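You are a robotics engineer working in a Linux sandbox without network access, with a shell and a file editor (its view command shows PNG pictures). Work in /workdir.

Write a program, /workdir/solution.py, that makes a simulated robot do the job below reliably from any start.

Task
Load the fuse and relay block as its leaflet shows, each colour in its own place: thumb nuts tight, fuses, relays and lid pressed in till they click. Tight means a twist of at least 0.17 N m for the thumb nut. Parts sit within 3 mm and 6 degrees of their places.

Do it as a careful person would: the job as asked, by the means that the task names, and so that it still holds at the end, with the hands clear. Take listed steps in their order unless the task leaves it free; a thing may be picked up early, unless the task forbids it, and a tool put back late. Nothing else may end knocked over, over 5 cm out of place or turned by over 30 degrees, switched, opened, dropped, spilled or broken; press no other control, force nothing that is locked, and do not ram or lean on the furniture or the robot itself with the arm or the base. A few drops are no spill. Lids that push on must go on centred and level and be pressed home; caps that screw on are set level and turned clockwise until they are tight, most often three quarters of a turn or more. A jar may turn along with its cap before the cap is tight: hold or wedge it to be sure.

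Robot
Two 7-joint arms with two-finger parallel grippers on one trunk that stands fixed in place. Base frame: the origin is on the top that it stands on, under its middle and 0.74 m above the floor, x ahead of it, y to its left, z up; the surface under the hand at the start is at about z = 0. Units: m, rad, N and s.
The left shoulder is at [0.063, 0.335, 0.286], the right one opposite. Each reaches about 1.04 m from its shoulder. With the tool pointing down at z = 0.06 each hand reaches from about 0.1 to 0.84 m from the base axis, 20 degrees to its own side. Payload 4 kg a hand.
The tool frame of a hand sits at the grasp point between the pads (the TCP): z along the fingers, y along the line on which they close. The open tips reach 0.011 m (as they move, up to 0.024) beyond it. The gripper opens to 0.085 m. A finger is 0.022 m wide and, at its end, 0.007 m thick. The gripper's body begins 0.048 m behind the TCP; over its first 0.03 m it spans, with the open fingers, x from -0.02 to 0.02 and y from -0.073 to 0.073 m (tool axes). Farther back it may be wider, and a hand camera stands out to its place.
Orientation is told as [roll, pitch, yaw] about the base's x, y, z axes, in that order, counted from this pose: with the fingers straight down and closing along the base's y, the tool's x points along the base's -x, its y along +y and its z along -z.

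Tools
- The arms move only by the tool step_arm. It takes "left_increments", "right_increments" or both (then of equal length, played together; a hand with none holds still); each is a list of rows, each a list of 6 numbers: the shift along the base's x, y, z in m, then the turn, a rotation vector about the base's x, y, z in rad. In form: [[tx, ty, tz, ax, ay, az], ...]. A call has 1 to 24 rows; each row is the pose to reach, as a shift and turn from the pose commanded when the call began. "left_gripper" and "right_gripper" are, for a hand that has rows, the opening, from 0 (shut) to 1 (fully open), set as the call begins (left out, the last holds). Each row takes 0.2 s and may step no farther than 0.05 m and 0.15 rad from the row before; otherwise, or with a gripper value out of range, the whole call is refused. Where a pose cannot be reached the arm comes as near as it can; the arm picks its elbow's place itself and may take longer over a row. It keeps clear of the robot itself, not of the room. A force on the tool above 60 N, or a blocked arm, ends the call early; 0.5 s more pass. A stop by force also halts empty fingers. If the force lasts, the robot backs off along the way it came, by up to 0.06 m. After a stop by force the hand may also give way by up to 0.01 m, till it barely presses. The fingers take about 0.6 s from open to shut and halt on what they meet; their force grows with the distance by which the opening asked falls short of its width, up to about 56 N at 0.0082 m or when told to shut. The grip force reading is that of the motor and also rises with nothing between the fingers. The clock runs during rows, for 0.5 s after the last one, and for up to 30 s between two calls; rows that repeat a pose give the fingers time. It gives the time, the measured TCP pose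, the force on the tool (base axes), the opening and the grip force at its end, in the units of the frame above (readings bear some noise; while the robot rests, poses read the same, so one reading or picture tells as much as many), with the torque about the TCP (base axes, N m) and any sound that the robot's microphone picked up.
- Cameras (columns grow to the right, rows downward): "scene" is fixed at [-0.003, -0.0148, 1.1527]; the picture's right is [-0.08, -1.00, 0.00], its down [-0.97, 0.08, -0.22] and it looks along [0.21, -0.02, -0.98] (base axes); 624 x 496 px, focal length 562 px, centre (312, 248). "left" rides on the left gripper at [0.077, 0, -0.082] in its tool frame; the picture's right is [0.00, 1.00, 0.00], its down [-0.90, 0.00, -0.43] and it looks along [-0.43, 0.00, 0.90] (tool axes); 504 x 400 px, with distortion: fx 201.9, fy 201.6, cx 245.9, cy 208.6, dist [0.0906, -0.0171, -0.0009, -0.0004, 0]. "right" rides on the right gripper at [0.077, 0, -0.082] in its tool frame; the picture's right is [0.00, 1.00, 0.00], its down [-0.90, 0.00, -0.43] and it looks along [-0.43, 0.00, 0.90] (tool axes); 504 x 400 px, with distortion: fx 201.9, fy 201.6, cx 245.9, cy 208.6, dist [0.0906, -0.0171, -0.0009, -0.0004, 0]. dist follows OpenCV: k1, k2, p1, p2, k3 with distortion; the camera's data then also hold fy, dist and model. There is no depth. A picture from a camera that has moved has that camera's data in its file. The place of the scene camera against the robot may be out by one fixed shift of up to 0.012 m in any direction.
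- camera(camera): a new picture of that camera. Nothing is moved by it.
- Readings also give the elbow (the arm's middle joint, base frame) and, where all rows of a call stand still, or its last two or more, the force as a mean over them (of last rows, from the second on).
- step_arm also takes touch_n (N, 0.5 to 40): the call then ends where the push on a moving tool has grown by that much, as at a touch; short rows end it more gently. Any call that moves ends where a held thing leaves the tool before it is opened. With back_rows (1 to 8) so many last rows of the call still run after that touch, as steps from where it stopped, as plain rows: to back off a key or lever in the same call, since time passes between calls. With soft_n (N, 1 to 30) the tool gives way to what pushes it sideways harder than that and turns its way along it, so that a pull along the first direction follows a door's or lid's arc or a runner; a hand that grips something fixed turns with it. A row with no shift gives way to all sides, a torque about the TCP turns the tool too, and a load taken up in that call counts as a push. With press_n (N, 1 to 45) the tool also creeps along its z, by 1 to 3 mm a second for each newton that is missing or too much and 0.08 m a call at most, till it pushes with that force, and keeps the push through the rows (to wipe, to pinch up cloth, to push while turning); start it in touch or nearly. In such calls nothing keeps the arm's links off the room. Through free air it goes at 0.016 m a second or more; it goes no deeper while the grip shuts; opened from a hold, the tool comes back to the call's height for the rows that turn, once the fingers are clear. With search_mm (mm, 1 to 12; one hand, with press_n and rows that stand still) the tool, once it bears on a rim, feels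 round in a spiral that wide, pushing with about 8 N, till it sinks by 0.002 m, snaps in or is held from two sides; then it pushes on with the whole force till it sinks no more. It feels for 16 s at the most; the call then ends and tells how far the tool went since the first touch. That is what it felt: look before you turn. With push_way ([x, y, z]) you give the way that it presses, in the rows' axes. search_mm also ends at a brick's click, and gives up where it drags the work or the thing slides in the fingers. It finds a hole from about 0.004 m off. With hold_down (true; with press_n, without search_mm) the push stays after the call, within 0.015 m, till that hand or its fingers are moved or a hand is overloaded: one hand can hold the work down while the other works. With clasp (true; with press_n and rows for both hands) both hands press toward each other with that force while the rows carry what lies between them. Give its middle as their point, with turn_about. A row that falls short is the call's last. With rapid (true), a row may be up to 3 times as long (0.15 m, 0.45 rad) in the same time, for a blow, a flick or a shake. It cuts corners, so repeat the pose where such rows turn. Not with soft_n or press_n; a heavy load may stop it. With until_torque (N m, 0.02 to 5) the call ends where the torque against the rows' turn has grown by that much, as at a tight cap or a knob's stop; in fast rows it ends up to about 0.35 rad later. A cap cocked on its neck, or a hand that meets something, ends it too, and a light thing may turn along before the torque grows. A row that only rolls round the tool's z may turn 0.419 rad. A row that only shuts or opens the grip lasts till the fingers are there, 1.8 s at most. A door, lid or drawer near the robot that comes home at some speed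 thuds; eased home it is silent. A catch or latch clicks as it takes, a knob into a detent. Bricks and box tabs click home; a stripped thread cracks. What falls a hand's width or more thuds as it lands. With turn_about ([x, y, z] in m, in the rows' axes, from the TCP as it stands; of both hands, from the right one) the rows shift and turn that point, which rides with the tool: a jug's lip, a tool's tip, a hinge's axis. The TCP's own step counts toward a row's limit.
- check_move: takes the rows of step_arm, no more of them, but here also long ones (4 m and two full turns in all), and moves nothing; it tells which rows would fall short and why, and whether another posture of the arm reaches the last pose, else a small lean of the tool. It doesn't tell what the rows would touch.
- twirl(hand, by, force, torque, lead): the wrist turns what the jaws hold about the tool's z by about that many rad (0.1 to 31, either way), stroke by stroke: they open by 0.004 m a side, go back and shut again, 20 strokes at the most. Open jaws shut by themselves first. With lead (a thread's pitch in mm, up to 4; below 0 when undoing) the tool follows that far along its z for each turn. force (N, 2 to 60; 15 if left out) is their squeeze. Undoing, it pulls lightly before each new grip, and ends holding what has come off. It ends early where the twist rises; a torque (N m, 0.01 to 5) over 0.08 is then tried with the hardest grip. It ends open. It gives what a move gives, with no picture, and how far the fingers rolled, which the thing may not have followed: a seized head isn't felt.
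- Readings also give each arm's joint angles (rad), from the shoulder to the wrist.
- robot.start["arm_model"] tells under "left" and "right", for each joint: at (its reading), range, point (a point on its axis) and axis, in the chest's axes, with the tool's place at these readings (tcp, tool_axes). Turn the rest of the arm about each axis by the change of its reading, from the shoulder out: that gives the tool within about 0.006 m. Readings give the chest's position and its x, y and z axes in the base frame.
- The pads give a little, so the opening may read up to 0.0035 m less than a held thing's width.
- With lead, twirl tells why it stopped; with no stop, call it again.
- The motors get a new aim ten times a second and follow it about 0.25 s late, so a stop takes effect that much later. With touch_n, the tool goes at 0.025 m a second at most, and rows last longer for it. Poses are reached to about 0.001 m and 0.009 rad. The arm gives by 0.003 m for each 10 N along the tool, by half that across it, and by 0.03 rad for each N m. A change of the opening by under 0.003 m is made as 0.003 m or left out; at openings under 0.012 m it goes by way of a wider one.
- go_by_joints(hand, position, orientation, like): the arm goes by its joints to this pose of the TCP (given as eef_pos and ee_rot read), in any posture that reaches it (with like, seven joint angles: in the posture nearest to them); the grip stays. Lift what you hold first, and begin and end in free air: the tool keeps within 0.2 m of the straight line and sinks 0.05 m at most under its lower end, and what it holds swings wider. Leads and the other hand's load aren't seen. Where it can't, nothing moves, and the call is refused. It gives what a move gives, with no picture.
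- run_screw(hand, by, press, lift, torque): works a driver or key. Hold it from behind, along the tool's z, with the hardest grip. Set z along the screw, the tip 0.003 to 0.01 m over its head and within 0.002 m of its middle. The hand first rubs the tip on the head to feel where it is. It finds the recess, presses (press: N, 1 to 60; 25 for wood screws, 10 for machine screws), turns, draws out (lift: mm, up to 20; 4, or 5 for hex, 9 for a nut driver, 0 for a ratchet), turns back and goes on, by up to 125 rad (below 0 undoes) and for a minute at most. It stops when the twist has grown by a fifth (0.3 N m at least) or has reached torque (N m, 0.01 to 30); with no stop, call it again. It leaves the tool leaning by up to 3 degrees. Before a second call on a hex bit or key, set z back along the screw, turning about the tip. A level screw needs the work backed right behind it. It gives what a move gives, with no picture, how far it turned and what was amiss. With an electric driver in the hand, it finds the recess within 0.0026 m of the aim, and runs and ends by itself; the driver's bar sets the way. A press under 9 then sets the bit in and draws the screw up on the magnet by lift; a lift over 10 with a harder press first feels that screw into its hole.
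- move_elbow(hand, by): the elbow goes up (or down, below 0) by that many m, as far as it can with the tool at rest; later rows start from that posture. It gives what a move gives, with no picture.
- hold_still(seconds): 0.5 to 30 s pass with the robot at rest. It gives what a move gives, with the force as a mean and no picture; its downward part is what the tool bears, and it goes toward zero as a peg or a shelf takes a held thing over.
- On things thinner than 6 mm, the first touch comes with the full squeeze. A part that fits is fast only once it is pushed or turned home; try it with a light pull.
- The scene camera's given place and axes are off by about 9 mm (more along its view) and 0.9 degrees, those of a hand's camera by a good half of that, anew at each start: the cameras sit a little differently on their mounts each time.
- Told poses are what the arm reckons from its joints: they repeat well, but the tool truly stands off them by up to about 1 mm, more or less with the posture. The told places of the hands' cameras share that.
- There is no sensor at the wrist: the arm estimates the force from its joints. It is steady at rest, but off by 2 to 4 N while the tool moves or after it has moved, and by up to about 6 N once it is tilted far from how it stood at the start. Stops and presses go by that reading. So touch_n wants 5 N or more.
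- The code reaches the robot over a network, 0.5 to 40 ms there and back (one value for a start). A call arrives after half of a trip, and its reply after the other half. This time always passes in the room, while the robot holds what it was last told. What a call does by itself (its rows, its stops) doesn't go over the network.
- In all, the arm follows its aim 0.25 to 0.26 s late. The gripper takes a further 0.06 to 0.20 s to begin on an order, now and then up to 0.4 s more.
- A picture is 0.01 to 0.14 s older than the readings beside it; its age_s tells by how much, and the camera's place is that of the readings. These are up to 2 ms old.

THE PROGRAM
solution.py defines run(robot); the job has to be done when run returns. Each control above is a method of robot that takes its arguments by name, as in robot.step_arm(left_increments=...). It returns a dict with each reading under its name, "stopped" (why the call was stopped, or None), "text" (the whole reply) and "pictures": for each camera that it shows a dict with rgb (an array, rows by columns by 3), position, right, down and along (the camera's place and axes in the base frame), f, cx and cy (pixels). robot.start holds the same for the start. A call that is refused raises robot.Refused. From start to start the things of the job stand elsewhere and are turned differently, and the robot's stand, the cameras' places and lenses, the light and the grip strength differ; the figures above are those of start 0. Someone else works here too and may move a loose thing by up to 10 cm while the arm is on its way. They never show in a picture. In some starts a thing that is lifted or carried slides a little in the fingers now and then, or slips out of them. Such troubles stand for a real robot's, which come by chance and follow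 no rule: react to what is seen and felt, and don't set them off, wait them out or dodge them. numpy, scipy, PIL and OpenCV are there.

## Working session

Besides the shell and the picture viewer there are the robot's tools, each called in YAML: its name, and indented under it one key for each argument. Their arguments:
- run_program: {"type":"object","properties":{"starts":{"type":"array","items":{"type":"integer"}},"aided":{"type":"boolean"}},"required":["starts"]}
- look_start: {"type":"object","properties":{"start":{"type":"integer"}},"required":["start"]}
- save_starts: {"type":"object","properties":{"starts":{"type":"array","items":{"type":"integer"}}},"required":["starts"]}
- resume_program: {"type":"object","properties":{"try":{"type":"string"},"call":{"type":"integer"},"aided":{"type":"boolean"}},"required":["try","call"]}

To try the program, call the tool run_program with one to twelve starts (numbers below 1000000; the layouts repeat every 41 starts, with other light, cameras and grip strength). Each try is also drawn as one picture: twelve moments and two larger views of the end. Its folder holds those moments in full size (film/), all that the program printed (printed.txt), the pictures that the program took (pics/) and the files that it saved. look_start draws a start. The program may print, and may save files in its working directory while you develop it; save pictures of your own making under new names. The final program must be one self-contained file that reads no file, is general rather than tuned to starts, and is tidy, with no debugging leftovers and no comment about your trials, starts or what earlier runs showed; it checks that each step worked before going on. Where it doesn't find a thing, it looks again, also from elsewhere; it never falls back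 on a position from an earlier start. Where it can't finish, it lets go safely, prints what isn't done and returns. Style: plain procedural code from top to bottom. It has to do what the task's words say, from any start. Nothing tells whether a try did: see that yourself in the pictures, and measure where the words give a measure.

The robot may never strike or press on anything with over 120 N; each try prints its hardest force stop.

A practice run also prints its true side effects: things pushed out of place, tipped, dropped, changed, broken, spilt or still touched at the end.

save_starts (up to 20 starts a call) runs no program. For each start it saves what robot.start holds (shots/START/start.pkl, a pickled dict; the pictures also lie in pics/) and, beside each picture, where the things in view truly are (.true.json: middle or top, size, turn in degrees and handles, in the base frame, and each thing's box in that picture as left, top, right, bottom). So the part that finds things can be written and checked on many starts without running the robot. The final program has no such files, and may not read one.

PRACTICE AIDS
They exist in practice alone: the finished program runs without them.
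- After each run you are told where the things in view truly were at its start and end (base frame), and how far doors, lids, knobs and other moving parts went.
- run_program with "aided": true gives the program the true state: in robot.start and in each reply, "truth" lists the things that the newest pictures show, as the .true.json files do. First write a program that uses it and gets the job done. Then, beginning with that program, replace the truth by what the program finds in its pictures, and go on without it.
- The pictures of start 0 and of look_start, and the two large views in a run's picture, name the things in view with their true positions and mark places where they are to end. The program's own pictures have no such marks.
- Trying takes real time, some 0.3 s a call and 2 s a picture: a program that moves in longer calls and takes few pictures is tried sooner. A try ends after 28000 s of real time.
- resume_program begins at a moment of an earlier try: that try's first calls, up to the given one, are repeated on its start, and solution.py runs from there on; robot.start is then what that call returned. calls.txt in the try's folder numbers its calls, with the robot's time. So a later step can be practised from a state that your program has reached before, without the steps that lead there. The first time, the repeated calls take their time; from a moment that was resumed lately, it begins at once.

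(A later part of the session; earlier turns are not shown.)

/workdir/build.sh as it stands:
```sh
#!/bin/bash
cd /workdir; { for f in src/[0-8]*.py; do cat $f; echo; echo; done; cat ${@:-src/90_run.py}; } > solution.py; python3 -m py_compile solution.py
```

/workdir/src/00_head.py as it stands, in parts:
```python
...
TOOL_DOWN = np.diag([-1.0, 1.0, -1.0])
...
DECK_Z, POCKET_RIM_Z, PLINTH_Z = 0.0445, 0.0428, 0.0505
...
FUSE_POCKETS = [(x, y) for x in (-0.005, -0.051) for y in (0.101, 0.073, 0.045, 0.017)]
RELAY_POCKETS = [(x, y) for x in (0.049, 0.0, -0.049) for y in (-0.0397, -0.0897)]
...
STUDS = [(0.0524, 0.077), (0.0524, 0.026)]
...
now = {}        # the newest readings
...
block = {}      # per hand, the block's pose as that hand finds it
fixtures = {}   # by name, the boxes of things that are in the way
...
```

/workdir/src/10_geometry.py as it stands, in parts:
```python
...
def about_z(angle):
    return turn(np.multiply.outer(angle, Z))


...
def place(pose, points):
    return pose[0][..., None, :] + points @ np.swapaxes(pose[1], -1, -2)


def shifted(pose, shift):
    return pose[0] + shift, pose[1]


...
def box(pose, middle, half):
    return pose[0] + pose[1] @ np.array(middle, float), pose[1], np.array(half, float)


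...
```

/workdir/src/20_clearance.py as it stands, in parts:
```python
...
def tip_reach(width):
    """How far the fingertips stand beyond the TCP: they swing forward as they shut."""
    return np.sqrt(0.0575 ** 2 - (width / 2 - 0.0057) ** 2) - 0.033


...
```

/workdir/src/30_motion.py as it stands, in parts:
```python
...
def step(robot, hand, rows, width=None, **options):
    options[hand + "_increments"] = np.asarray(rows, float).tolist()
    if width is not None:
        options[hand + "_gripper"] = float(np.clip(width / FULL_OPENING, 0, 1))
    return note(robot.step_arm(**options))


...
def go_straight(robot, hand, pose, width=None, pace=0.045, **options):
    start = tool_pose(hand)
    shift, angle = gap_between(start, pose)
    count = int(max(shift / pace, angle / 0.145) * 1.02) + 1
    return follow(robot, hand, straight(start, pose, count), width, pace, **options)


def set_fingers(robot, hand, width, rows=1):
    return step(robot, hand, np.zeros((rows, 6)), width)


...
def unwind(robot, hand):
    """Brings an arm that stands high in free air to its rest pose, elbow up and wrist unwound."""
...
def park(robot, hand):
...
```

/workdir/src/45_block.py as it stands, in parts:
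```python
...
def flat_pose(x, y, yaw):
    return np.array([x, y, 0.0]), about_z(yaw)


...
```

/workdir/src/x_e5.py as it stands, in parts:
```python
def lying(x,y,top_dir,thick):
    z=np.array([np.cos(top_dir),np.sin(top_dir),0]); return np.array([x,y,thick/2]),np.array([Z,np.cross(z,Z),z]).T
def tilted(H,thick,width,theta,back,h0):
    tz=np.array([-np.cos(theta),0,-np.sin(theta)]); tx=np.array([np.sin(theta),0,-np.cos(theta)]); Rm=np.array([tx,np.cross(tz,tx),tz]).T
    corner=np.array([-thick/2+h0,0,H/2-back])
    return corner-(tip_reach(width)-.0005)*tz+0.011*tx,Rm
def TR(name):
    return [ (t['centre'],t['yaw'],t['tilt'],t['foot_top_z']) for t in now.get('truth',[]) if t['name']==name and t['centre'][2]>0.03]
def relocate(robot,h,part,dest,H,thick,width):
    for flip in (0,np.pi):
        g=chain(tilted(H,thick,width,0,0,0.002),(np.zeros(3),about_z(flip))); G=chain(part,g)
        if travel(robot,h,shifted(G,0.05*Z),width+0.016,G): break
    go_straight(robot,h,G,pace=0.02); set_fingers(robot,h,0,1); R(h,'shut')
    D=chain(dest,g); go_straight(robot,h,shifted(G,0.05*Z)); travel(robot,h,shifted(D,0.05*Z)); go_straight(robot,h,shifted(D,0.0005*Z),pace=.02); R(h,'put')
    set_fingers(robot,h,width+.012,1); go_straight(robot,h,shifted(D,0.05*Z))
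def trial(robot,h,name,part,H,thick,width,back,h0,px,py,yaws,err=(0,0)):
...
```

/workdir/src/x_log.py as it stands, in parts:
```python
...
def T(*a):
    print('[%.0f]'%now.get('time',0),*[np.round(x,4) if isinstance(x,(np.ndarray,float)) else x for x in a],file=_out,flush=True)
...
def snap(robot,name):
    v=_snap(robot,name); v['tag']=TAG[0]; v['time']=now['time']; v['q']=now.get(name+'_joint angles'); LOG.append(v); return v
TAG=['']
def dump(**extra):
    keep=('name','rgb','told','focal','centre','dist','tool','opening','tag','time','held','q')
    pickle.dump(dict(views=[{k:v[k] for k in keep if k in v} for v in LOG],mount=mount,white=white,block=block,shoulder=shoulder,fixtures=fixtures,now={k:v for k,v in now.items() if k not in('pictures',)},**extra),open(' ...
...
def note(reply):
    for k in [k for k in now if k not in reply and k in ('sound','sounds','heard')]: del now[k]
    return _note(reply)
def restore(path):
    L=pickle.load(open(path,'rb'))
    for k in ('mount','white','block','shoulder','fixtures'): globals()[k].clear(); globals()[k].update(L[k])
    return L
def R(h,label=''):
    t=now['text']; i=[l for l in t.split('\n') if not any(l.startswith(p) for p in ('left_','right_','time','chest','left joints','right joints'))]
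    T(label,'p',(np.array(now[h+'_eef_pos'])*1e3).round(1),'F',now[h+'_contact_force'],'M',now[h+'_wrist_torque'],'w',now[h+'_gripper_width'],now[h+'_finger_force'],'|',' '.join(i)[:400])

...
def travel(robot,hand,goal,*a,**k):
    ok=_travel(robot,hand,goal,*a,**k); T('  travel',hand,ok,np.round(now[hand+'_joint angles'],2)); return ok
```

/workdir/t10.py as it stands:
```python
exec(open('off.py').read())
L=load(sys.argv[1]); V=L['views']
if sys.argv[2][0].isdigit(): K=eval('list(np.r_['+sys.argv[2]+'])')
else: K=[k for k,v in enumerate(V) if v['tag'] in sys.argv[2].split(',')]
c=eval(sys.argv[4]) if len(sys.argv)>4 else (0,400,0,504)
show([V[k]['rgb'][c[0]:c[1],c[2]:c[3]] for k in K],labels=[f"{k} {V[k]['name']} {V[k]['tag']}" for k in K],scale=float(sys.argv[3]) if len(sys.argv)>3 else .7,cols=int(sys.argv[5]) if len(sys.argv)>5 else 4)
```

```bash
cd /workdir && cat runs/011*/trace.txt | cut -c1-200 | sed 's/ M \[[^]]*\]//'; python3 t10.py 011 0:14 1 "(90,330,130,380)" 7
```

```text
[84]   travel right True [-0.95  0.42  0.16  2.29 -0.15  0.44  0.88]
[86] shut p [ 205.2 -598.    25.5] F [-0.2, -0.3, 1.0] w 0.028 55.3 | 
[90]   travel right True [-0.51  0.67  0.08  1.73 -0.08  0.75  0.63]
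[92] put p [ 464.1 -579.    25.5] F [-0.8, -0.1, 0.8] w 0.028 56.1 | 
[96]   travel right True [-1.86  1.4  -1.08  2.39 -0.01 -0.5   1.57]
[98] at p [ 447.5 -580.2   24.1] F [-0.8, -0.8, -0.9] w 0.0444 0.0 | 
[99] shut p [ 447.5 -579.8   24. ] F [-0.8, -0.8, -0.3] w 0.028 55.6 | 
[100] up p [ 446.9 -579.5  145.8] F [-1.3, -0.6, -1.6] w 0.028 55.7 | 
[104]   travel right True [ 0.13  0.55 -0.39  2.08 -0.06  1.01 -0.47]
[105] near p [ 240.1 -180.    89.6] F [0.1, -0.5, -0.6] w 0.028 56.1 | 
[105] [([0.225, -0.18, 0.066], -90.0, 0, [0.047, 0.085])]
[105] blade tips at deck when tcp z [ 239.612  -180.6661   86.2631]
[106] down p [ 240.  -179.9   87.6] F [0.5, -0.7, -0.4] w 0.028 56.0 | 
[106] down p [ 240.2 -179.9   85.7] F [0.2, -0.9, -0.2] w 0.028 55.8 | 
[107] down p [ 240.5 -180.    83.9] F [0.5, -0.4, -0.4] w 0.028 56.1 | 
[108] down p [ 240.3 -180.1   81.8] F [0.2, -0.4, -0.6] w 0.028 55.1 | 
[109] down p [ 240.3 -179.8   79.5] F [0.2, -0.1, -0.6] w 0.028 55.2 | 
[109] down p [ 240.8 -179.8   78.2] F [2.0, 0.2, 2.2] w 0.028 56.0 | 
[110] down p [ 241.  -179.8   77.8] F [1.1, 0.3, 4.3] w 0.028 55.8 | 
[111] down p [ 240.8 -179.4   76.8] F [2.1, -0.7, 8.9] w 0.028 55.6 | 
[112] down p [ 241.  -179.5   75.8] F [1.1, -0.1, 12.0] w 0.028 56.0 | 
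[112] down p [ 241.  -179.5   75.3] F [2.2, -0.4, 16.4] w 0.028 55.5 | 
[112] [([0.226, -0.179, 0.052], -90.0, 0, [0.033, 0.071])]
[114] open p [ 241.  -179.4   75.3] F [0.6, 0.2, 0.3] w 0.0364 0.0 | 
[114] [([0.226, -0.179, 0.052], -90.0, 0, [0.033, 0.071])]
[116]   travel right True [ 0.44  0.21 -0.32  2.47  0.14  0.47 -0.88]
[119] touch p [ 225.9 -179.7   94.6] F [-0.1, 1.0, 2.0] w 0.0 45.1 | stopped in row 9 (right hand): the force on the tool changed by as much as was asked; the commanded pose now
[119] press p [ 225.8 -179.7   94.6] F [-0.6, 0.2, 8.1] w 0.0 45.9 | 
[120] press p [ 225.8 -179.6   94.5] F [-1.3, -0.4, 14.5] w 0.0 46.1 | 
[121] press p [ 225.9 -179.7   94.2] F [-2.0, 0.5, 20.1] w 0.0 45.8 | 
[122] press p [ 226.  -179.6   93.8] F [-2.5, 0.3, 24.6] w 0.0 45.7 | 
[122] press p [ 226.  -179.5   93.3] F [-2.7, -0.2, 29.4] w 0.0 45.3 | 
[123] press p [ 225.6 -180.    93. ] F [-2.9, -3.1, 37.1] w 0.0 45.8 | 
[124] press p [ 225.9 -179.9   92.5] F [-2.9, -2.6, 38.1] w 0.0 46.1 | 
[124] press p [ 225.7 -180.1   88.5] F [-2.7, -1.1, 35.1] w 0.0 45.3 | heard: snap
[125] press p [ 225.5 -180.    88.4] F [-2.9, -3.5, 40.7] w 0.0 45.9 | 
[126] press p [ 225.5 -180.    88.4] F [-3.0, -4.5, 47.3] w 0.0 46.0 | 
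[127] press p [ 225.5 -180.    88.4] F [-3.2, -5.3, 53.7] w 0.0 45.4 | 
[128] [([0.226, -0.18, 0.046], -90.0, 0, [0.027, 0.065])]
[132]   travel right True [-0.44  0.49  0.43  2.18 -0.38  0.54 -1.5 ]
[135] shut p [ 306.2 -562.4   25.5] F [-1.3, 0.0, -0.7] w 0.029 56.0 | 
[141]   travel right True [-0.74  0.7  -0.28  1.72  0.26  0.76  0.33]
[142] put p [ 464.  -579.9   25.4] F [-0.6, -0.4, 0.6] w 0.029 55.7 | 
[146]   travel right True [-1.73  1.22 -0.85  2.38  0.5  -0.55  0.98]
[148] at p [ 450.4 -578.9   22.1] F [-1.4, -1.0, -0.8] w 0.0448 0.1 | 
[149] shut p [ 450.2 -579.2   22.2] F [-1.1, -1.3, -0.9] w 0.029 56.0 | 
[150] up p [ 449.1 -580.   143.3] F [-1.8, -0.4, -2.0] w 0.029 55.7 | 
[155]   travel right True [-0.14  0.74 -1.18  2.38 -1.54 -0.31 -0.76]
[156] near p [271.8  -8.4  85.2] F [-2.6, -0.9, 0.3] w 0.029 55.8 | 
[156] [([0.272, 0.011, 0.066], -91.0, 1, [0.049, 0.083])]
[156] blade tips at deck when tcp z [270.8437  -8.4114  82.198 ]
[156] down p [271.8  -8.3  82.5] F [-2.7, -1.5, 0.0] w 0.029 55.8 | 
[157] down p [272.   -8.3  81.2] F [-2.4, -1.8, 0.2] w 0.029 56.0 | 
[158] down p [272.2  -8.5  79. ] F [-2.9, -1.9, 0.4] w 0.029 55.4 | 
[158] down p [271.8  -8.5  76.9] F [-3.1, -1.6, -0.4] w 0.029 55.8 | 
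[159] down p [272.1  -8.5  75.2] F [-3.3, -1.4, 0.0] w 0.029 55.4 | 
[160] down p [272.2  -8.3  73. ] F [-3.0, -1.8, 0.0] w 0.029 56.1 | 
[161] down p [272.3  -8.6  71. ] F [-3.0, -1.4, 0.4] w 0.029 55.5 | 
[161] down p [271.4  -8.5  69.8] F [-3.0, -1.7, 3.4] w 0.029 55.8 | 
[162] down p [271.3  -8.5  69.3] F [-2.6, -2.2, 7.0] w 0.029 55.8 | 
[163] down p [271.3  -8.5  69.3] F [-3.4, -2.7, 11.9] w 0.029 55.3 | 
[164] down p [271.3  -8.5  69.3] F [-3.3, -3.8, 17.5] w 0.029 55.2 | 
[164] [([0.271, 0.011, 0.05], -90.0, 0, [0.033, 0.067])]
[165] open p [271.2  -8.6  69.3] F [-2.3, -0.2, 0.3] w 0.0374 0.1 | 
[165] [([0.271, 0.011, 0.05], -90.0, 0, [0.033, 0.067])]
[168]   travel right True [ 0.29  0.83 -1.16  1.93 -2.24 -1.03 -0.3 ]
[171] touch p [271.   10.3  87.9] F [-1.5, 0.2, 0.5] w 0.0 45.0 | stopped in row 13 (right hand): the force on the tool changed by as much as was asked; the commanded pose now l
[172] press p [270.9   9.9  87.8] F [-1.8, 0.5, 4.7] w 0.0 45.6 | 
[172] press p [271.1  10.5  87.4] F [-2.0, -0.7, 8.8] w 0.0 45.7 | 
[173] press p [271.   10.3  86.9] F [-2.5, -1.0, 11.1] w 0.0 45.9 | 
[174] press p [270.3  10.7  86.4] F [-3.5, -1.6, 15.4] w 0.0 45.5 | 
[175] press p [270.   10.8  86. ] F [-4.9, -2.5, 18.7] w 0.0 46.2 | 
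[175] press p [270.2  10.4  81.9] F [-2.7, -1.3, 14.8] w 0.0 46.1 | heard: snap
[176] press p [270.1  10.5  81.8] F [-4.2, -2.0, 19.3] w 0.0 45.6 | 
[177] press p [270.   10.5  81.7] F [-4.3, -3.1, 24.4] w 0.0 45.9 | 
[178] press p [270.   10.5  81.7] F [-4.7, -4.2, 29.0] w 0.0 45.9 | 
[178] press p [269.9  10.5  81.7] F [-5.0, -4.8, 31.5] w 0.0 46.0 | 
[179] press p [269.9  10.6  81.6] F [-5.2, -5.8, 36.2] w 0.0 45.5 | 
[180] press p [269.9  10.6  81.6] F [-5.6, -6.9, 41.0] w 0.0 45.6 | 
[180] press p [269.9  10.7  81.6] F [-5.9, -8.0, 45.7] w 0.0 46.1 | 
[181] press p [269.9  10.8  81.5] F [-6.2, -9.0, 50.4] w 0.0 46.2 | 
[182] [([0.27, 0.011, 0.042], -90.0, 0, [0.025, 0.059])]
```

View /workdir/v/a.png

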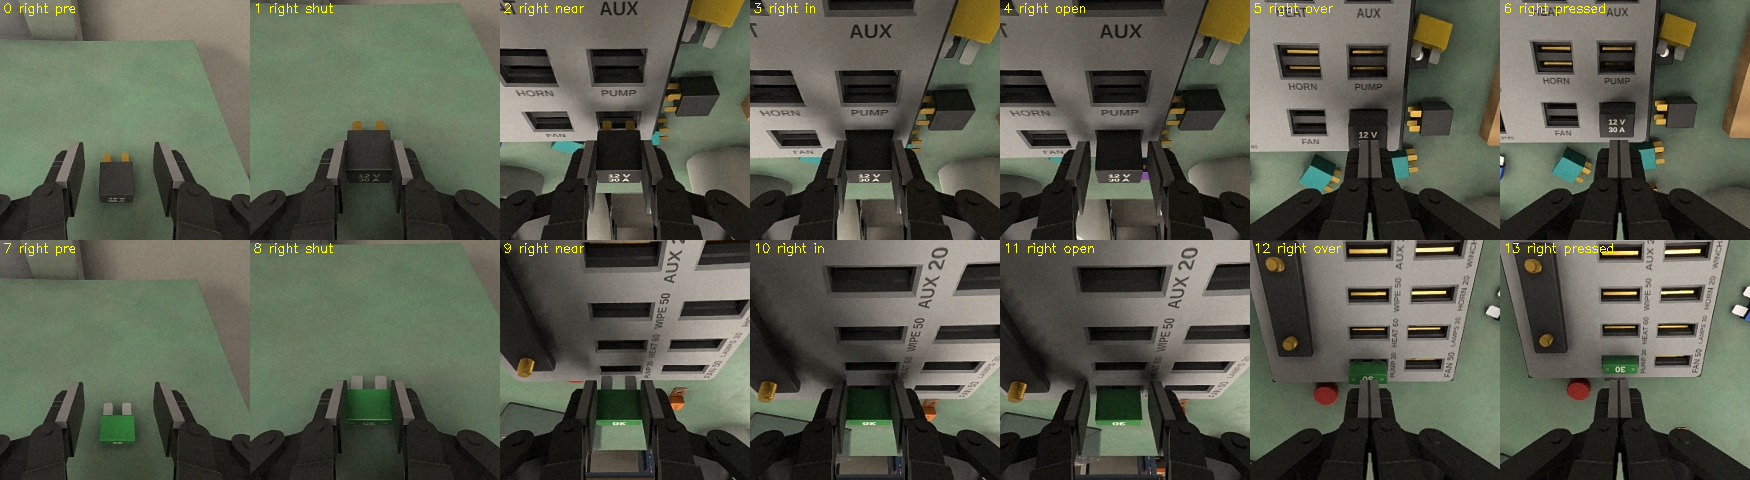

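```bash
cd /workdir
cat > src/x_e7.py <<'E'
def vert(p,yaw): return np.array(p,float),about_z(yaw)@TOOL_DOWN
def look(robot,h,tag,name):
    TAG[0]=tag; snap(robot,h); note(robot.camera(camera=h)); T(name,TR(name))
def run(robot):
    note(robot.start); restore('/workdir/runs/008_start0/log.pkl'); h='right'
    fixtures['lid']=[box(flat_pose(.435,.311,np.radians(-126)),(0,0,0),(.121,.081,.072))]
    park(robot,h); unwind(robot,h)
    tip=tip_reach(.02)
    G=vert((.191,.16,.003+tip),np.radians(88))
    travel(robot,h,shifted(G,.05*Z),.04,G); look(robot,h,'pre','main fuse'); go_straight(robot,h,G,pace=.02); set_fingers(robot,h,0); R(h,'shut'); look(robot,h,'shut','main fuse')
    go_straight(robot,h,shifted(G,.1*Z))
    c=place(block[h],np.array([[*np.mean(STUDS,0),0]]))[0]; c[:2]=block[h][0][:2]+np.mean(STUDS,0)
    P=vert(c+(PLINTH_Z+.003+tip)*Z,np.radians(90))
    travel(robot,h,shifted(P,.02*Z)); look(robot,h,'near','main fuse')
    for k in range(14):
        step(robot,h,[[0,0,-0.002,0,0,0]]); R(h,'down')
        if now[h+'_contact_force'][2]>10: break
    look(robot,h,'in','main fuse'); set_fingers(robot,h,.035); go_straight(robot,h,shifted(P,.06*Z)); look(robot,h,'done','main fuse')
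    G=vert((.314,.055,.013+tip),np.radians(90))
    travel(robot,h,shifted(G,.06*Z),.04,G); look(robot,h,'pre','thumb nut'); go_straight(robot,h,G,pace=.02); R(h,'at'); set_fingers(robot,h,0); R(h,'shut'); look(robot,h,'shut','thumb nut')
    go_straight(robot,h,shifted(G,.1*Z))
    c=np.r_[block[h][0][:2]+STUDS[0],0]; P=vert(c+(PLINTH_Z+.013+tip)*Z,np.radians(90))
    travel(robot,h,shifted(P,.025*Z)); look(robot,h,'near','thumb nut')
    for k in range(14):
        step(robot,h,[[0,0,-0.002,0,0,0]]); R(h,'down')
        if now[h+'_contact_force'][2]>4: break
    look(robot,h,'in','thumb nut')
    for k in range(4):
        note(robot.twirl(hand=h,by=12.,force=15,torque=.25,lead=1.25)); R(h,'twirl'); T({k:v for k,v in now.items() if not k.startswith(('left_','right_','chest','text','truth','pictures'))}); look(robot,h,'tw','thumb nut')
    go_straight(robot,h,shifted(P,.06*Z)); look(robot,h,'done','thumb nut')
    # flipped relay
    S=lying(0.47,-0.58,np.pi,0.022)
    relocate(robot,h,lying(0.144,-0.127,np.radians(56),0.022),S,0.038,0.022,0.028)
    trial(robot,h,'plug-in relay',S,0.038,0.022,0.028,0.011,0.004,*RELAY_POCKETS[1],(np.pi,0))
    park(robot,h); h='left'; del fixtures['lid']
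    G=vert((.435,.311,.056+tip),np.radians(-126+90+180))
    travel(robot,h,shifted(G,.06*Z),.04,G); look(robot,h,'pre','fuse block lid'); go_straight(robot,h,G,pace=.02,touch_n=8); R(h,'at'); set_fingers(robot,h,0); R(h,'shut')
    go_straight(robot,h,shifted(G,.15*Z)); R(h,'up'); look(robot,h,'up','fuse block lid')
    P=vert(block[h][0]+(.056+tip+.036)*Z,np.pi)
    travel(robot,h,shifted(P,.06*Z)); look(robot,h,'near','fuse block lid'); go_straight(robot,h,shifted(P,.014*Z),pace=.01,touch_n=8)
    for k in range(20):
        step(robot,h,[[0,0,-0.002,0,0,0]]); R(h,'down')
        if now[h+'_contact_force'][2]>50: break
    look(robot,h,'in','fuse block lid'); set_fingers(robot,h,.04); go_straight(robot,h,shifted(P,.1*Z)); look(robot,h,'done','fuse block lid')
    dump()
E
sed -n '/^def run/q;p' src/x_e5.py > src/x_h.py; ./build.sh src/x_log.py src/x_h.py src/x_e7.py; tail -1 runs/011*/calls.txt
```

```text
177 182.1 s camera
```

resume_program:
  try: "011_start0"
  call: 177
  aided: true

```text
start 0: the program ran to its end; ended at 526 s after 175 calls; force stops 0; side effects: none; picture: runs/012_start0/film.png
truly, at the start (base frame, m): main fuse middle [0.191, 0.16, 0.007], turned -92.0 degrees; maxi fuse middle [0.336, -0.247, 0.005], turned -104.0 degrees; maxi fuse middle [0.381, -0.243, 0.005], turned -26.0 degrees; maxi fuse middle [0.287, -0.231, 0.012], turned -17.0 degrees; maxi fuse middle [0.142, -0.028, 0.005], turned 160.0 degrees; maxi fuse middle [0.301, -0.565, 0.005], turned -152.0 degrees; maxi fuse middle [0.417, -0.147, 0.005], turned 164.0 degrees; maxi fuse middle [0.432, -0.214, 0.005], turned 139.0 degrees; plug-in relay middle [0.162, -0.214, 0.011], turned -172.0 degrees; plug-in relay middle [0.215, -0.24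, 0.011], turned 1.0 degrees; plug-in relay middle [0.429, -0.084, 0.011], turned -87.0 degrees; plug-in relay middle [0.144, -0.127, 0.011], turned 146.0 degrees; plug-in relay middle [0.096, -0.218, 0.011], turned -91.0 degrees; thumb nut middle [0.105, 0.031, 0.013], turned 160.0 degrees; thumb nut middle [0.314, 0.055, 0.013], turned -111.0 degrees; fuse block lid middle [0.435, 0.311, 0.036], turned -126.0 degrees
truly, at the end (base frame, m): main fuse middle [0.328, -0.039, 0.059], turned -90.0 degrees; maxi fuse middle [0.336, -0.247, 0.005], turned -104.0 degrees; maxi fuse middle [0.381, -0.243, 0.005], turned -26.0 degrees; maxi fuse middle [0.287, -0.231, 0.012], turned -17.0 degrees; maxi fuse middle [0.142, -0.028, 0.005], turned 160.0 degrees; maxi fuse middle [0.27, 0.011, 0.042], turned -90.0 degrees; maxi fuse middle [0.053, -0.45, 0.005], turned -35.0 degrees; maxi fuse middle [0.417, -0.147, 0.005], turned 164.0 degrees; maxi fuse middle [0.432, -0.214, 0.005], turned 139.0 degrees; plug-in relay middle [0.162, -0.214, 0.011], turned -172.0 degrees; plug-in relay middle [0.215, -0.24, 0.011], turned 1.0 degrees; plug-in relay middle [0.429, -0.084, 0.011], turned -87.0 degrees; plug-in relay middle [0.324, -0.18, 0.046], turned -90.0 degrees; plug-in relay middle [0.226, -0.18, 0.046], turned -90.0 degrees; plug-in relay middle [0.096, -0.218, 0.011], turned -91.0 degrees; thumb nut middle [0.105, 0.031, 0.013], turned 160.0 degrees
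```

```bash
cd /workdir && cat runs/012*/trace.txt | cut -c1-420 | sed 's/ M \[[^]]*\]//' | grep -v travel
```

```text
[203] main fuse []
[206] shut p [191.5 159.9  27.1] F [-1.2, -0.6, 0.0] w 0.0189 55.9 | 
[206] main fuse []
[209] main fuse [([0.327, -0.04, 0.077], -91.0, 0, [0.07, 0.083])]
[210] down p [327.3 -40.1  95.2] F [-0.6, -0.6, 1.2] w 0.0189 55.7 | 
[210] down p [327.4 -40.3  92.6] F [-1.0, -0.5, 1.2] w 0.0189 56.3 | 
[211] down p [327.5 -40.1  91.4] F [-0.6, -0.7, 0.8] w 0.0189 55.5 | 
[212] down p [327.2 -40.2  89.2] F [-1.4, -0.3, 0.5] w 0.0189 56.2 | 
[213] down p [327.4 -40.3  86.9] F [-1.3, 0.7, 0.8] w 0.0189 55.8 | 
[213] down p [327.6 -40.4  84.6] F [-1.5, 0.9, 0.6] w 0.0189 55.9 | 
[214] down p [327.6 -40.   83.4] F [-1.8, 0.9, 0.3] w 0.0189 55.9 | 
[215] down p [327.6 -40.3  81. ] F [-1.9, 0.6, 0.5] w 0.0189 56.0 | 
[216] down p [327.8 -39.9  79.3] F [-2.1, 0.5, 2.8] w 0.0189 56.0 | 
[216] down p [327.9 -39.8  79.3] F [-1.9, 0.8, 4.7] w 0.0189 55.6 | 
[217] down p [328.4 -39.4  79.4] F [-2.4, -1.4, 10.3] w 0.0189 56.0 | 
[217] main fuse [([0.328, -0.039, 0.059], -90.0, 0, [0.052, 0.066])]
[220] main fuse [([0.328, -0.039, 0.059], -90.0, 0, [0.052, 0.066])]
[221] thumb nut []
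[222] at p [314.2  54.5  37.5] F [-0.8, -1.2, -0.7] w 0.0409 0.0 | 
[223] shut p [313.9  54.6  37.5] F [-0.9, -1.2, -0.6] w 0.0245 55.6 | 
[223] thumb nut []
[226] thumb nut [([0.327, -0.015, 0.087], -111.0, 0, [0.075, 0.1])]
[226] down p [327.5 -14.7 110. ] F [0.2, 0.0, 0.3] w 0.0245 55.9 | 
[227] down p [327.4 -14.6 107.9] F [-0.1, 0.3, 0.7] w 0.0245 55.4 | 
[228] down p [327.3 -14.7 105.9] F [0.1, -0.1, 0.3] w 0.0245 55.8 | 
[228] down p [327.5 -14.4 104. ] F [0.1, 0.0, 0.3] w 0.0245 55.6 | 
[229] down p [327.6 -14.5 101.7] F [0.2, 0.0, 0.3] w 0.0245 55.7 | 
[230] down p [327.7 -14.1 100.6] F [-0.4, 0.6, 0.1] w 0.0245 55.5 | 
[231] down p [327.7 -13.7  99.4] F [-0.3, 0.6, 2.6] w 0.0245 55.7 | 
[231] down p [327.7 -13.7  99.3] F [-1.3, -0.9, 7.8] w 0.0245 55.6 | 
[231] thumb nut [([0.327, -0.013, 0.074], -111.0, 0, [0.061, 0.086])]
[288] twirl p [327.5 -13.5  99.7] F [-0.7, 1.0, 0.4] w 0.0357 0.0 | fingers rolled: 12.008 strokes: 5
[288] {'stopped': None, 'time': 288.0, 'taken': '', 'arm_model': {'left': {'at': [0.48503, 0.21153, -0.24662, 1.47568, 0.05166, 1.46049, 2.4096], 'range': [[-3.05433, 3.05433], [-2.19911, 2.19911], [-3.05433, 3.05433], [0.03491, 2.53073], [-3.05433, 3.05433], [-2.04204, 2.04204], [-3.05433, 3.05433]], 'point': [[0.06, 0.33, -0.1283], [0.0625, 0.3348, 0.0], [0.1045, 0.3198, 0.2057], [0.1394, 0.2944, 0.4117], [0.2892, 
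[288] thumb nut [([0.327, -0.013, 0.072], -79.0, 0, [0.059, 0.084])]
[346] twirl p [327.9 -13.7  99.9] F [-0.2, 0.2, 0.6] w 0.0357 0.1 | fingers rolled: 12.008 strokes: 6
[346] {'stopped': None, 'time': 346.2, 'taken': '', 'arm_model': {'left': {'at': [0.48503, 0.21153, -0.24662, 1.47568, 0.05166, 1.46049, 2.4096], 'range': [[-3.05433, 3.05433], [-2.19911, 2.19911], [-3.05433, 3.05433], [0.03491, 2.53073], [-3.05433, 3.05433], [-2.04204, 2.04204], [-3.05433, 3.05433]], 'point': [[0.06, 0.33, -0.1283], [0.0625, 0.3348, 0.0], [0.1045, 0.3198, 0.2057], [0.1394, 0.2944, 0.4117], [0.2892, 
[346] thumb nut [([0.327, -0.013, 0.069], -46.0, 0, [0.057, 0.082])]
[405] twirl p [327.6 -13.6  99.4] F [-0.6, 0.4, -0.7] w 0.0357 0.1 | fingers rolled: 12.008 strokes: 6
[405] {'stopped': None, 'time': 404.9, 'taken': '', 'arm_model': {'left': {'at': [0.48503, 0.21153, -0.24662, 1.47568, 0.05166, 1.46049, 2.4096], 'range': [[-3.05433, 3.05433], [-2.19911, 2.19911], [-3.05433, 3.05433], [0.03491, 2.53073], [-3.05433, 3.05433], [-2.04204, 2.04204], [-3.05433, 3.05433]], 'point': [[0.06, 0.33, -0.1283], [0.0625, 0.3348, 0.0], [0.1045, 0.3198, 0.2057], [0.1394, 0.2944, 0.4117], [0.2892, 
[405] thumb nut [([0.327, -0.013, 0.067], -14.0, 0, [0.054, 0.079])]
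[420] twirl p [327.7 -13.7  99.5] F [-1.1, 0.4, 0.1] w 0.0357 0.0 | fingers rolled: 1.588 strokes: 3 stopped: the twist at the wrist rose to the torque asked for
[420] {'stopped': 'the twist at the wrist rose to the torque asked for', 'time': 420.3, 'taken': '', 'arm_model': {'left': {'at': [0.48503, 0.21153, -0.24662, 1.47568, 0.05166, 1.46049, 2.4096], 'range': [[-3.05433, 3.05433], [-2.19911, 2.19911], [-3.05433, 3.05433], [0.03491, 2.53073], [-3.05433, 3.05433], [-2.04204, 2.04204], [-3.05433, 3.05433]], 'point': [[0.06, 0.33, -0.1283], [0.0625, 0.3348, 0.0], [0.1045, 0.3
[420] thumb nut [([0.327, -0.013, 0.067], -110.0, 0, [0.054, 0.079])]
[422] thumb nut [([0.327, -0.013, 0.067], -110.0, 0, [0.054, 0.079])]
[422] short right [ 0.1485 -0.1204  0.0254] [ 1.17  0.23  0.33  0.   -0.    2.95] right hand would fall short: row 21, 22, 23, 24 (row 21: joint 4, 7 at its end (1 is at the shoulder); short by 0.008 m and 0.0 rad; another posture of the arm reaches the last pose)
[437] shut p [ 149.  -120.2   26.2] F [-0.8, 0.1, 0.1] w 0.028 55.6 | 
[449] put p [ 462.7 -580.1   25.5] F [-1.0, -0.6, -0.7] w 0.028 55.7 | 
[455] at p [ 447.7 -579.2   24.9] F [-2.4, -0.6, -1.3] w 0.0444 0.0 | 
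[456] shut p [ 447.8 -579.2   24.7] F [-2.3, -0.6, -1.3] w 0.028 55.2 | 
[457] up p [ 446.9 -580.3  145.5] F [-1.1, -0.7, -1.7] w 0.028 55.3 | 
[462] near p [ 337.6 -182.    89. ] F [0.5, -1.2, 1.6] w 0.028 55.6 | 
[462] [([0.323, -0.182, 0.066], -90.0, 0, [0.047, 0.085]), ([0.226, -0.18, 0.046], -90.0, 0, [0.027, 0.065])]
[462] blade tips at deck when tcp z [ 337.6085 -181.4943   86.2631]
[463] down p [ 337.7 -181.8   87. ] F [0.6, -1.3, 2.2] w 0.028 55.7 | 
[464] down p [ 337.4 -181.6   84.8] F [1.1, -1.0, 1.9] w 0.028 55.1 | 
[465] down p [ 337.8 -181.7   83.3] F [1.1, -1.0, 2.2] w 0.028 55.4 | 
[465] down p [ 337.7 -181.5   81. ] F [0.8, -1.5, 2.3] w 0.028 55.6 | 
[466] down p [ 337.7 -181.5   78.8] F [0.7, -1.1, 2.2] w 0.028 55.9 | 
[467] down p [ 337.8 -181.5   77.2] F [1.3, -1.4, 2.3] w 0.028 55.6 | 
[468] down p [ 338.  -181.    75.1] F [1.0, 0.0, 2.3] w 0.028 56.0 | 
[468] down p [ 338.2 -181.1   74.6] F [0.8, 1.2, 5.6] w 0.028 55.9 | 
[469] down p [ 338.  -180.7   72. ] F [1.0, 2.3, 2.1] w 0.028 56.5 | 
[470] down p [ 338.5 -180.4   69.9] F [0.7, 2.1, 1.7] w 0.028 55.8 | 
[470] down p [ 338.5 -180.4   69.5] F [0.7, 1.8, 5.7] w 0.028 55.8 | 
[471] down p [ 338.5 -180.4   69.5] F [0.0, 1.2, 11.5] w 0.028 55.6 | 
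[472] down p [ 338.5 -180.3   69.4] F [-0.4, 0.7, 16.6] w 0.028 55.5 | 
[472] [([0.324, -0.18, 0.046], -90.0, 0, [0.027, 0.065]), ([0.226, -0.18, 0.046], -90.0, 0, [0.027, 0.065])]
[473] open p [ 338.4 -180.4   69.4] F [0.7, -0.8, 1.3] w 0.0364 0.3 | 
[473] [([0.324, -0.18, 0.046], -90.0, 0, [0.027, 0.065]), ([0.226, -0.18, 0.046], -90.0, 0, [0.027, 0.065])]
[479] touch p [ 323.8 -181.6   88.6] F [-1.2, -0.8, 1.7] w 0.0 44.1 | stopped in row 12 (right hand): the force on the tool changed by as much as was asked; the commanded pose now lies on the row's line, as far along as the tool got
[479] press p [ 324.  -181.5   88.6] F [-1.9, -1.8, 7.4] w 0.0 46.0 | 
[480] press p [ 323.9 -181.5   88.5] F [-3.3, -2.4, 13.3] w 0.0 45.5 | 
[481] press p [ 323.9 -181.5   88.5] F [-4.0, -3.1, 19.2] w 0.0 45.6 | 
[482] press p [ 323.9 -181.5   88.5] F [-4.8, -3.8, 25.0] w 0.0 45.9 | 
[482] press p [ 323.9 -181.5   88.4] F [-5.5, -4.6, 30.9] w 0.0 46.8 | 
[483] press p [ 323.9 -181.4   88.4] F [-6.1, -5.3, 36.8] w 0.0 46.2 | 
[484] press p [ 323.9 -181.4   88.4] F [-6.8, -6.1, 42.7] w 0.0 45.7 | 
[484] press p [ 323.9 -181.4   88.4] F [-7.4, -6.9, 48.6] w 0.0 46.0 | 
[485] [([0.324, -0.18, 0.046], -90.0, 0, [0.027, 0.065]), ([0.226, -0.18, 0.046], -90.0, 0, [0.027, 0.065])]
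[496] fuse block lid []
[500] at p [434.8 310.6  79.9] F [-1.5, -1.9, 1.7] w 0.0403 0.0 | 
[501] shut p [434.9 310.6  79.9] F [-3.0, -0.6, 3.8] w 0.014 55.4 | 
[503] up p [434.5 311.2 230. ] F [-2.0, -0.5, -0.6] w 0.014 55.7 | 
[503] fuse block lid []
[506] fuse block lid []
[509] down p [275.1 -90.5 128.5] F [-2.5, -2.2, -1.0] w 0.014 55.7 | 
[510] down p [275.1 -90.4 126.5] F [-2.4, -1.4, -0.4] w 0.014 56.0 | 
[510] down p [275.2 -90.6 124.9] F [-2.5, -2.1, 0.0] w 0.014 55.5 | 
[511] down p [275.  -90.4 122.9] F [-2.3, -2.5, -0.2] w 0.014 55.3 | 
[512] down p [274.7 -90.5 120.1] F [-2.6, -1.6, -0.5] w 0.014 55.8 | 
[512] down p [274.6 -90.8 118.1] F [-2.1, -1.5, -0.4] w 0.014 56.1 | 
[513] down p [274.6 -90.3 117.4] F [-2.6, -2.1, 0.9] w 0.014 55.7 | 
[514] down p [274.6 -90.4 117.3] F [-2.9, -0.8, 5.3] w 0.014 55.4 | 
[514] down p [274.6 -90.5 117.3] F [-3.1, 0.3, 9.3] w 0.014 56.0 | 
[515] down p [274.6 -90.5 117.2] F [-3.7, 1.6, 13.2] w 0.014 55.7 | 
[516] down p [274.6 -90.6 117.1] F [-4.1, 2.9, 17.2] w 0.014 55.3 | 
[517] down p [274.3 -90.3 116.3] F [-4.6, 5.2, 21.4] w 0.014 55.4 | heard: snap
[517] down p [274.3 -90.3 116.2] F [-5.9, 5.3, 24.7] w 0.014 55.9 | 
[518] down p [274.3 -90.3 116.2] F [-6.5, 6.4, 28.7] w 0.014 55.4 | 
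[519] down p [274.3 -90.3 116.2] F [-7.0, 7.7, 32.4] w 0.014 55.7 | 
[520] down p [274.3 -90.3 116.1] F [-8.1, 7.5, 32.3] w 0.014 55.4 | 
[520] down p [274.3 -90.3 116.1] F [-8.6, 8.6, 36.2] w 0.014 56.1 | 
[521] down p [274.3 -90.3 116. ] F [-9.0, 9.8, 40.0] w 0.014 55.7 | 
[522] down p [274.3 -90.3 116. ] F [-9.4, 11.0, 44.1] w 0.014 55.9 | 
[522] down p [274.3 -90.3 116. ] F [-10.0, 12.3, 48.1] w 0.014 56.0 | 
[522] fuse block lid []
[526] fuse block lid []
```

```bash
cd /workdir
python3 t10.py 012 0:8,11,12,19:25 .62 "(0,400,0,504)" 4
```

```text
(no output)
```

View /workdir/v/a.png

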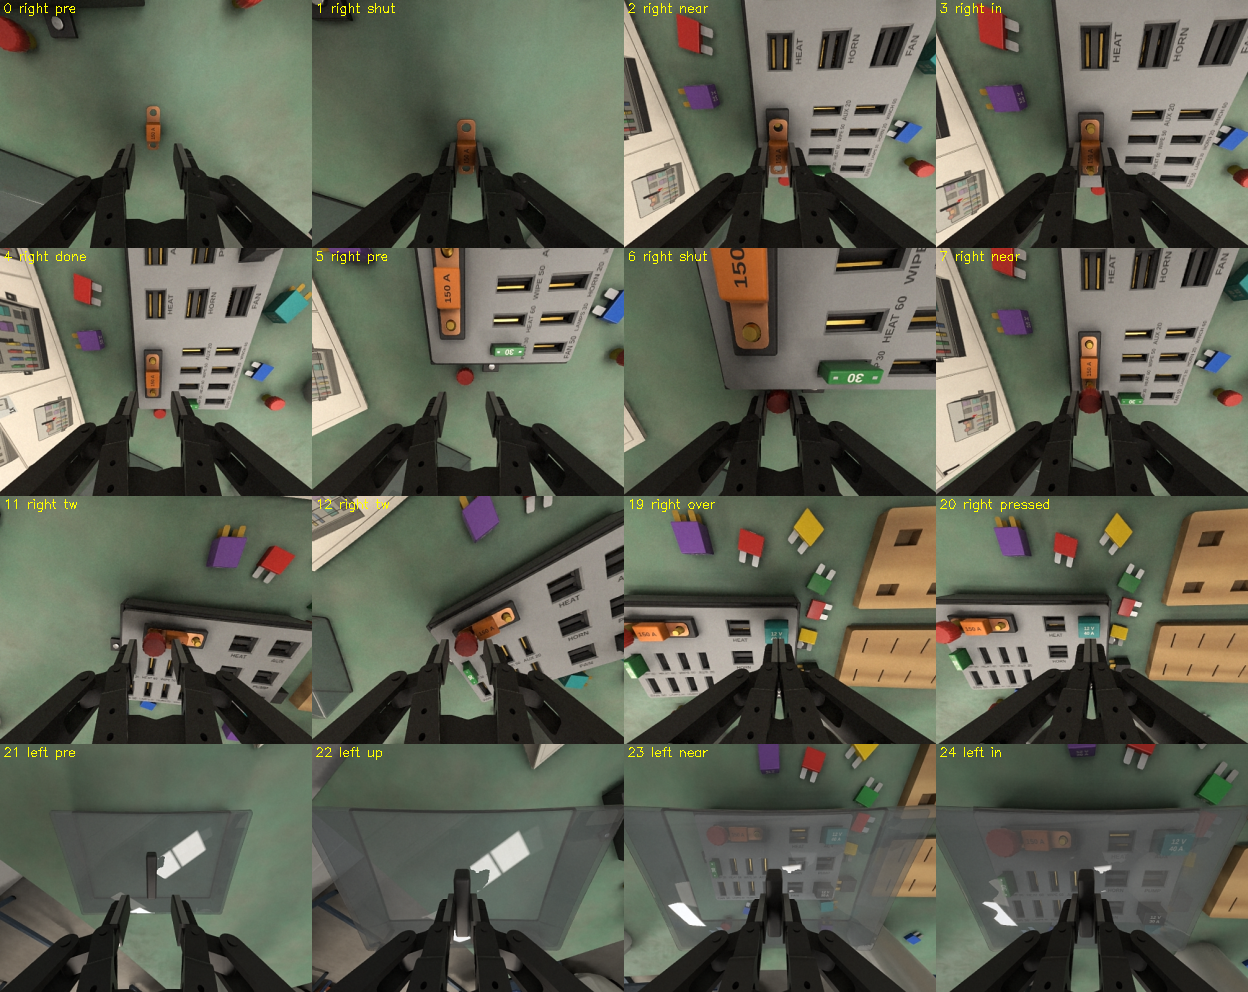

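```bash
cd /workdir && cat > src/x_e8.py <<'E'
def run(robot):
    note(robot.start); restore('/workdir/runs/008_start0/log.pkl'); h='right'
    fixtures['lid']=[box(flat_pose(.435,.311,np.radians(-126)),(0,0,0),(.121,.081,.072))]
    S=lying(0.47,-0.58,np.pi,0.022)
    relocate(robot,h,lying(0.144,-0.127,np.radians(56),0.022),S,0.038,0.022,0.028)
    trial(robot,h,'plug-in relay',S,0.038,0.022,0.028,0.011,0.004,*RELAY_POCKETS[3],(0,),err=(0.002,-0.001))
    park(robot,h); unwind(robot,h)
    S=lying(0.47,-0.58,np.pi,0.009)
    relocate(robot,h,lying(0.142,-0.028,np.radians(160),0.009),S,0.034,0.009,0.029)
    trial(robot,h,'maxi fuse',S,0.034,0.009,0.029,0.009,0.0015,*FUSE_POCKETS[1],(np.pi/2,),err=(0,0.002))
    park(robot,h); h='left'
    S=lying(0.14,0.095,0,0.022)
    relocate(robot,h,lying(0.162,-0.214,np.radians(98),0.022),S,0.038,0.022,0.028)
    trial(robot,h,'plug-in relay',S,0.038,0.022,0.028,0.011,0.004,*RELAY_POCKETS[4],(np.pi,))
    dump()
E
./build.sh src/x_log.py src/x_h.py src/x_e8.py
```

```text
(no output)
```

resume_program:
  try: "008_start0"
  call: 61
  aided: true

```text
start 0: the program ran to its end; ended at 266 s after 188 calls; force stops 1, the hardest at 60 N; side effects: none; picture: runs/013_start0/film.png
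truly, at the start (base frame, m): main fuse middle [0.191, 0.16, 0.007], turned -92.0 degrees; maxi fuse middle [0.336, -0.247, 0.005], turned -104.0 degrees; maxi fuse middle [0.381, -0.243, 0.005], turned -26.0 degrees; maxi fuse middle [0.287, -0.231, 0.012], turned -17.0 degrees; maxi fuse middle [0.142, -0.028, 0.005], turned 160.0 degrees; maxi fuse middle [0.301, -0.565, 0.005], turned -152.0 degrees; maxi fuse middle [0.417, -0.147, 0.005], turned 164.0 degrees; maxi fuse middle [0.432, -0.214, 0.005], turned 139.0 degrees; plug-in relay middle [0.162, -0.214, 0.011], turned -172.0 degrees; plug-in relay middle [0.215, -0.24, 0.011], turned 1.0 degrees; plug-in relay middle [0.429, -0.084, 0.011], turned -87.0 degrees; plug-in relay middle [0.144, -0.127, 0.011], turned 146.0 degrees; plug-in relay middle [0.096, -0.218, 0.011], turned -91.0 degrees; thumb nut middle [0.105, 0.031, 0.013], turned 160.0 degrees; thumb nut middle [0.314, 0.055, 0.013], turned -111.0 degrees; fuse block lid middle [0.435, 0.311, 0.036], turned -126.0 degrees
truly, at the end (base frame, m): main fuse middle [0.191, 0.16, 0.007], turned -92.0 degrees; maxi fuse middle [0.336, -0.247, 0.005], turned -104.0 degrees; maxi fuse middle [0.381, -0.243, 0.005], turned -26.0 degrees; maxi fuse middle [0.287, -0.231, 0.012], turned -17.0 degrees; maxi fuse middle [0.27, -0.017, 0.042], turned 90.0 degrees; maxi fuse middle [0.301, -0.565, 0.005], turned -152.0 degrees; maxi fuse middle [0.053, -0.45, 0.005], turned -35.0 degrees; maxi fuse middle [0.417, -0.147, 0.005], turned 164.0 degrees; maxi fuse middle [0.432, -0.214, 0.005], turned 139.0 degrees; plug-in relay middle [0.165, -0.211, 0.011], turned -171.0 degrees; plug-in relay middle [0.215, -0.24, 0.011], turned 1.0 degrees; plug-in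 relay middle [0.429, -0.084, 0.011], turned -87.0 degrees; plug-in relay middle [0.275, -0.18, 0.046], turned -90.0 degrees; plug-in relay middle [0.212, -0.601, 0.011], turned -110.0 degrees; plug-in relay middle [0.096, -0.218, 0.011], turned -91.0 degrees; thumb nut middle [0.105, 0.031, 0.013], turned 160.0 degrees
```

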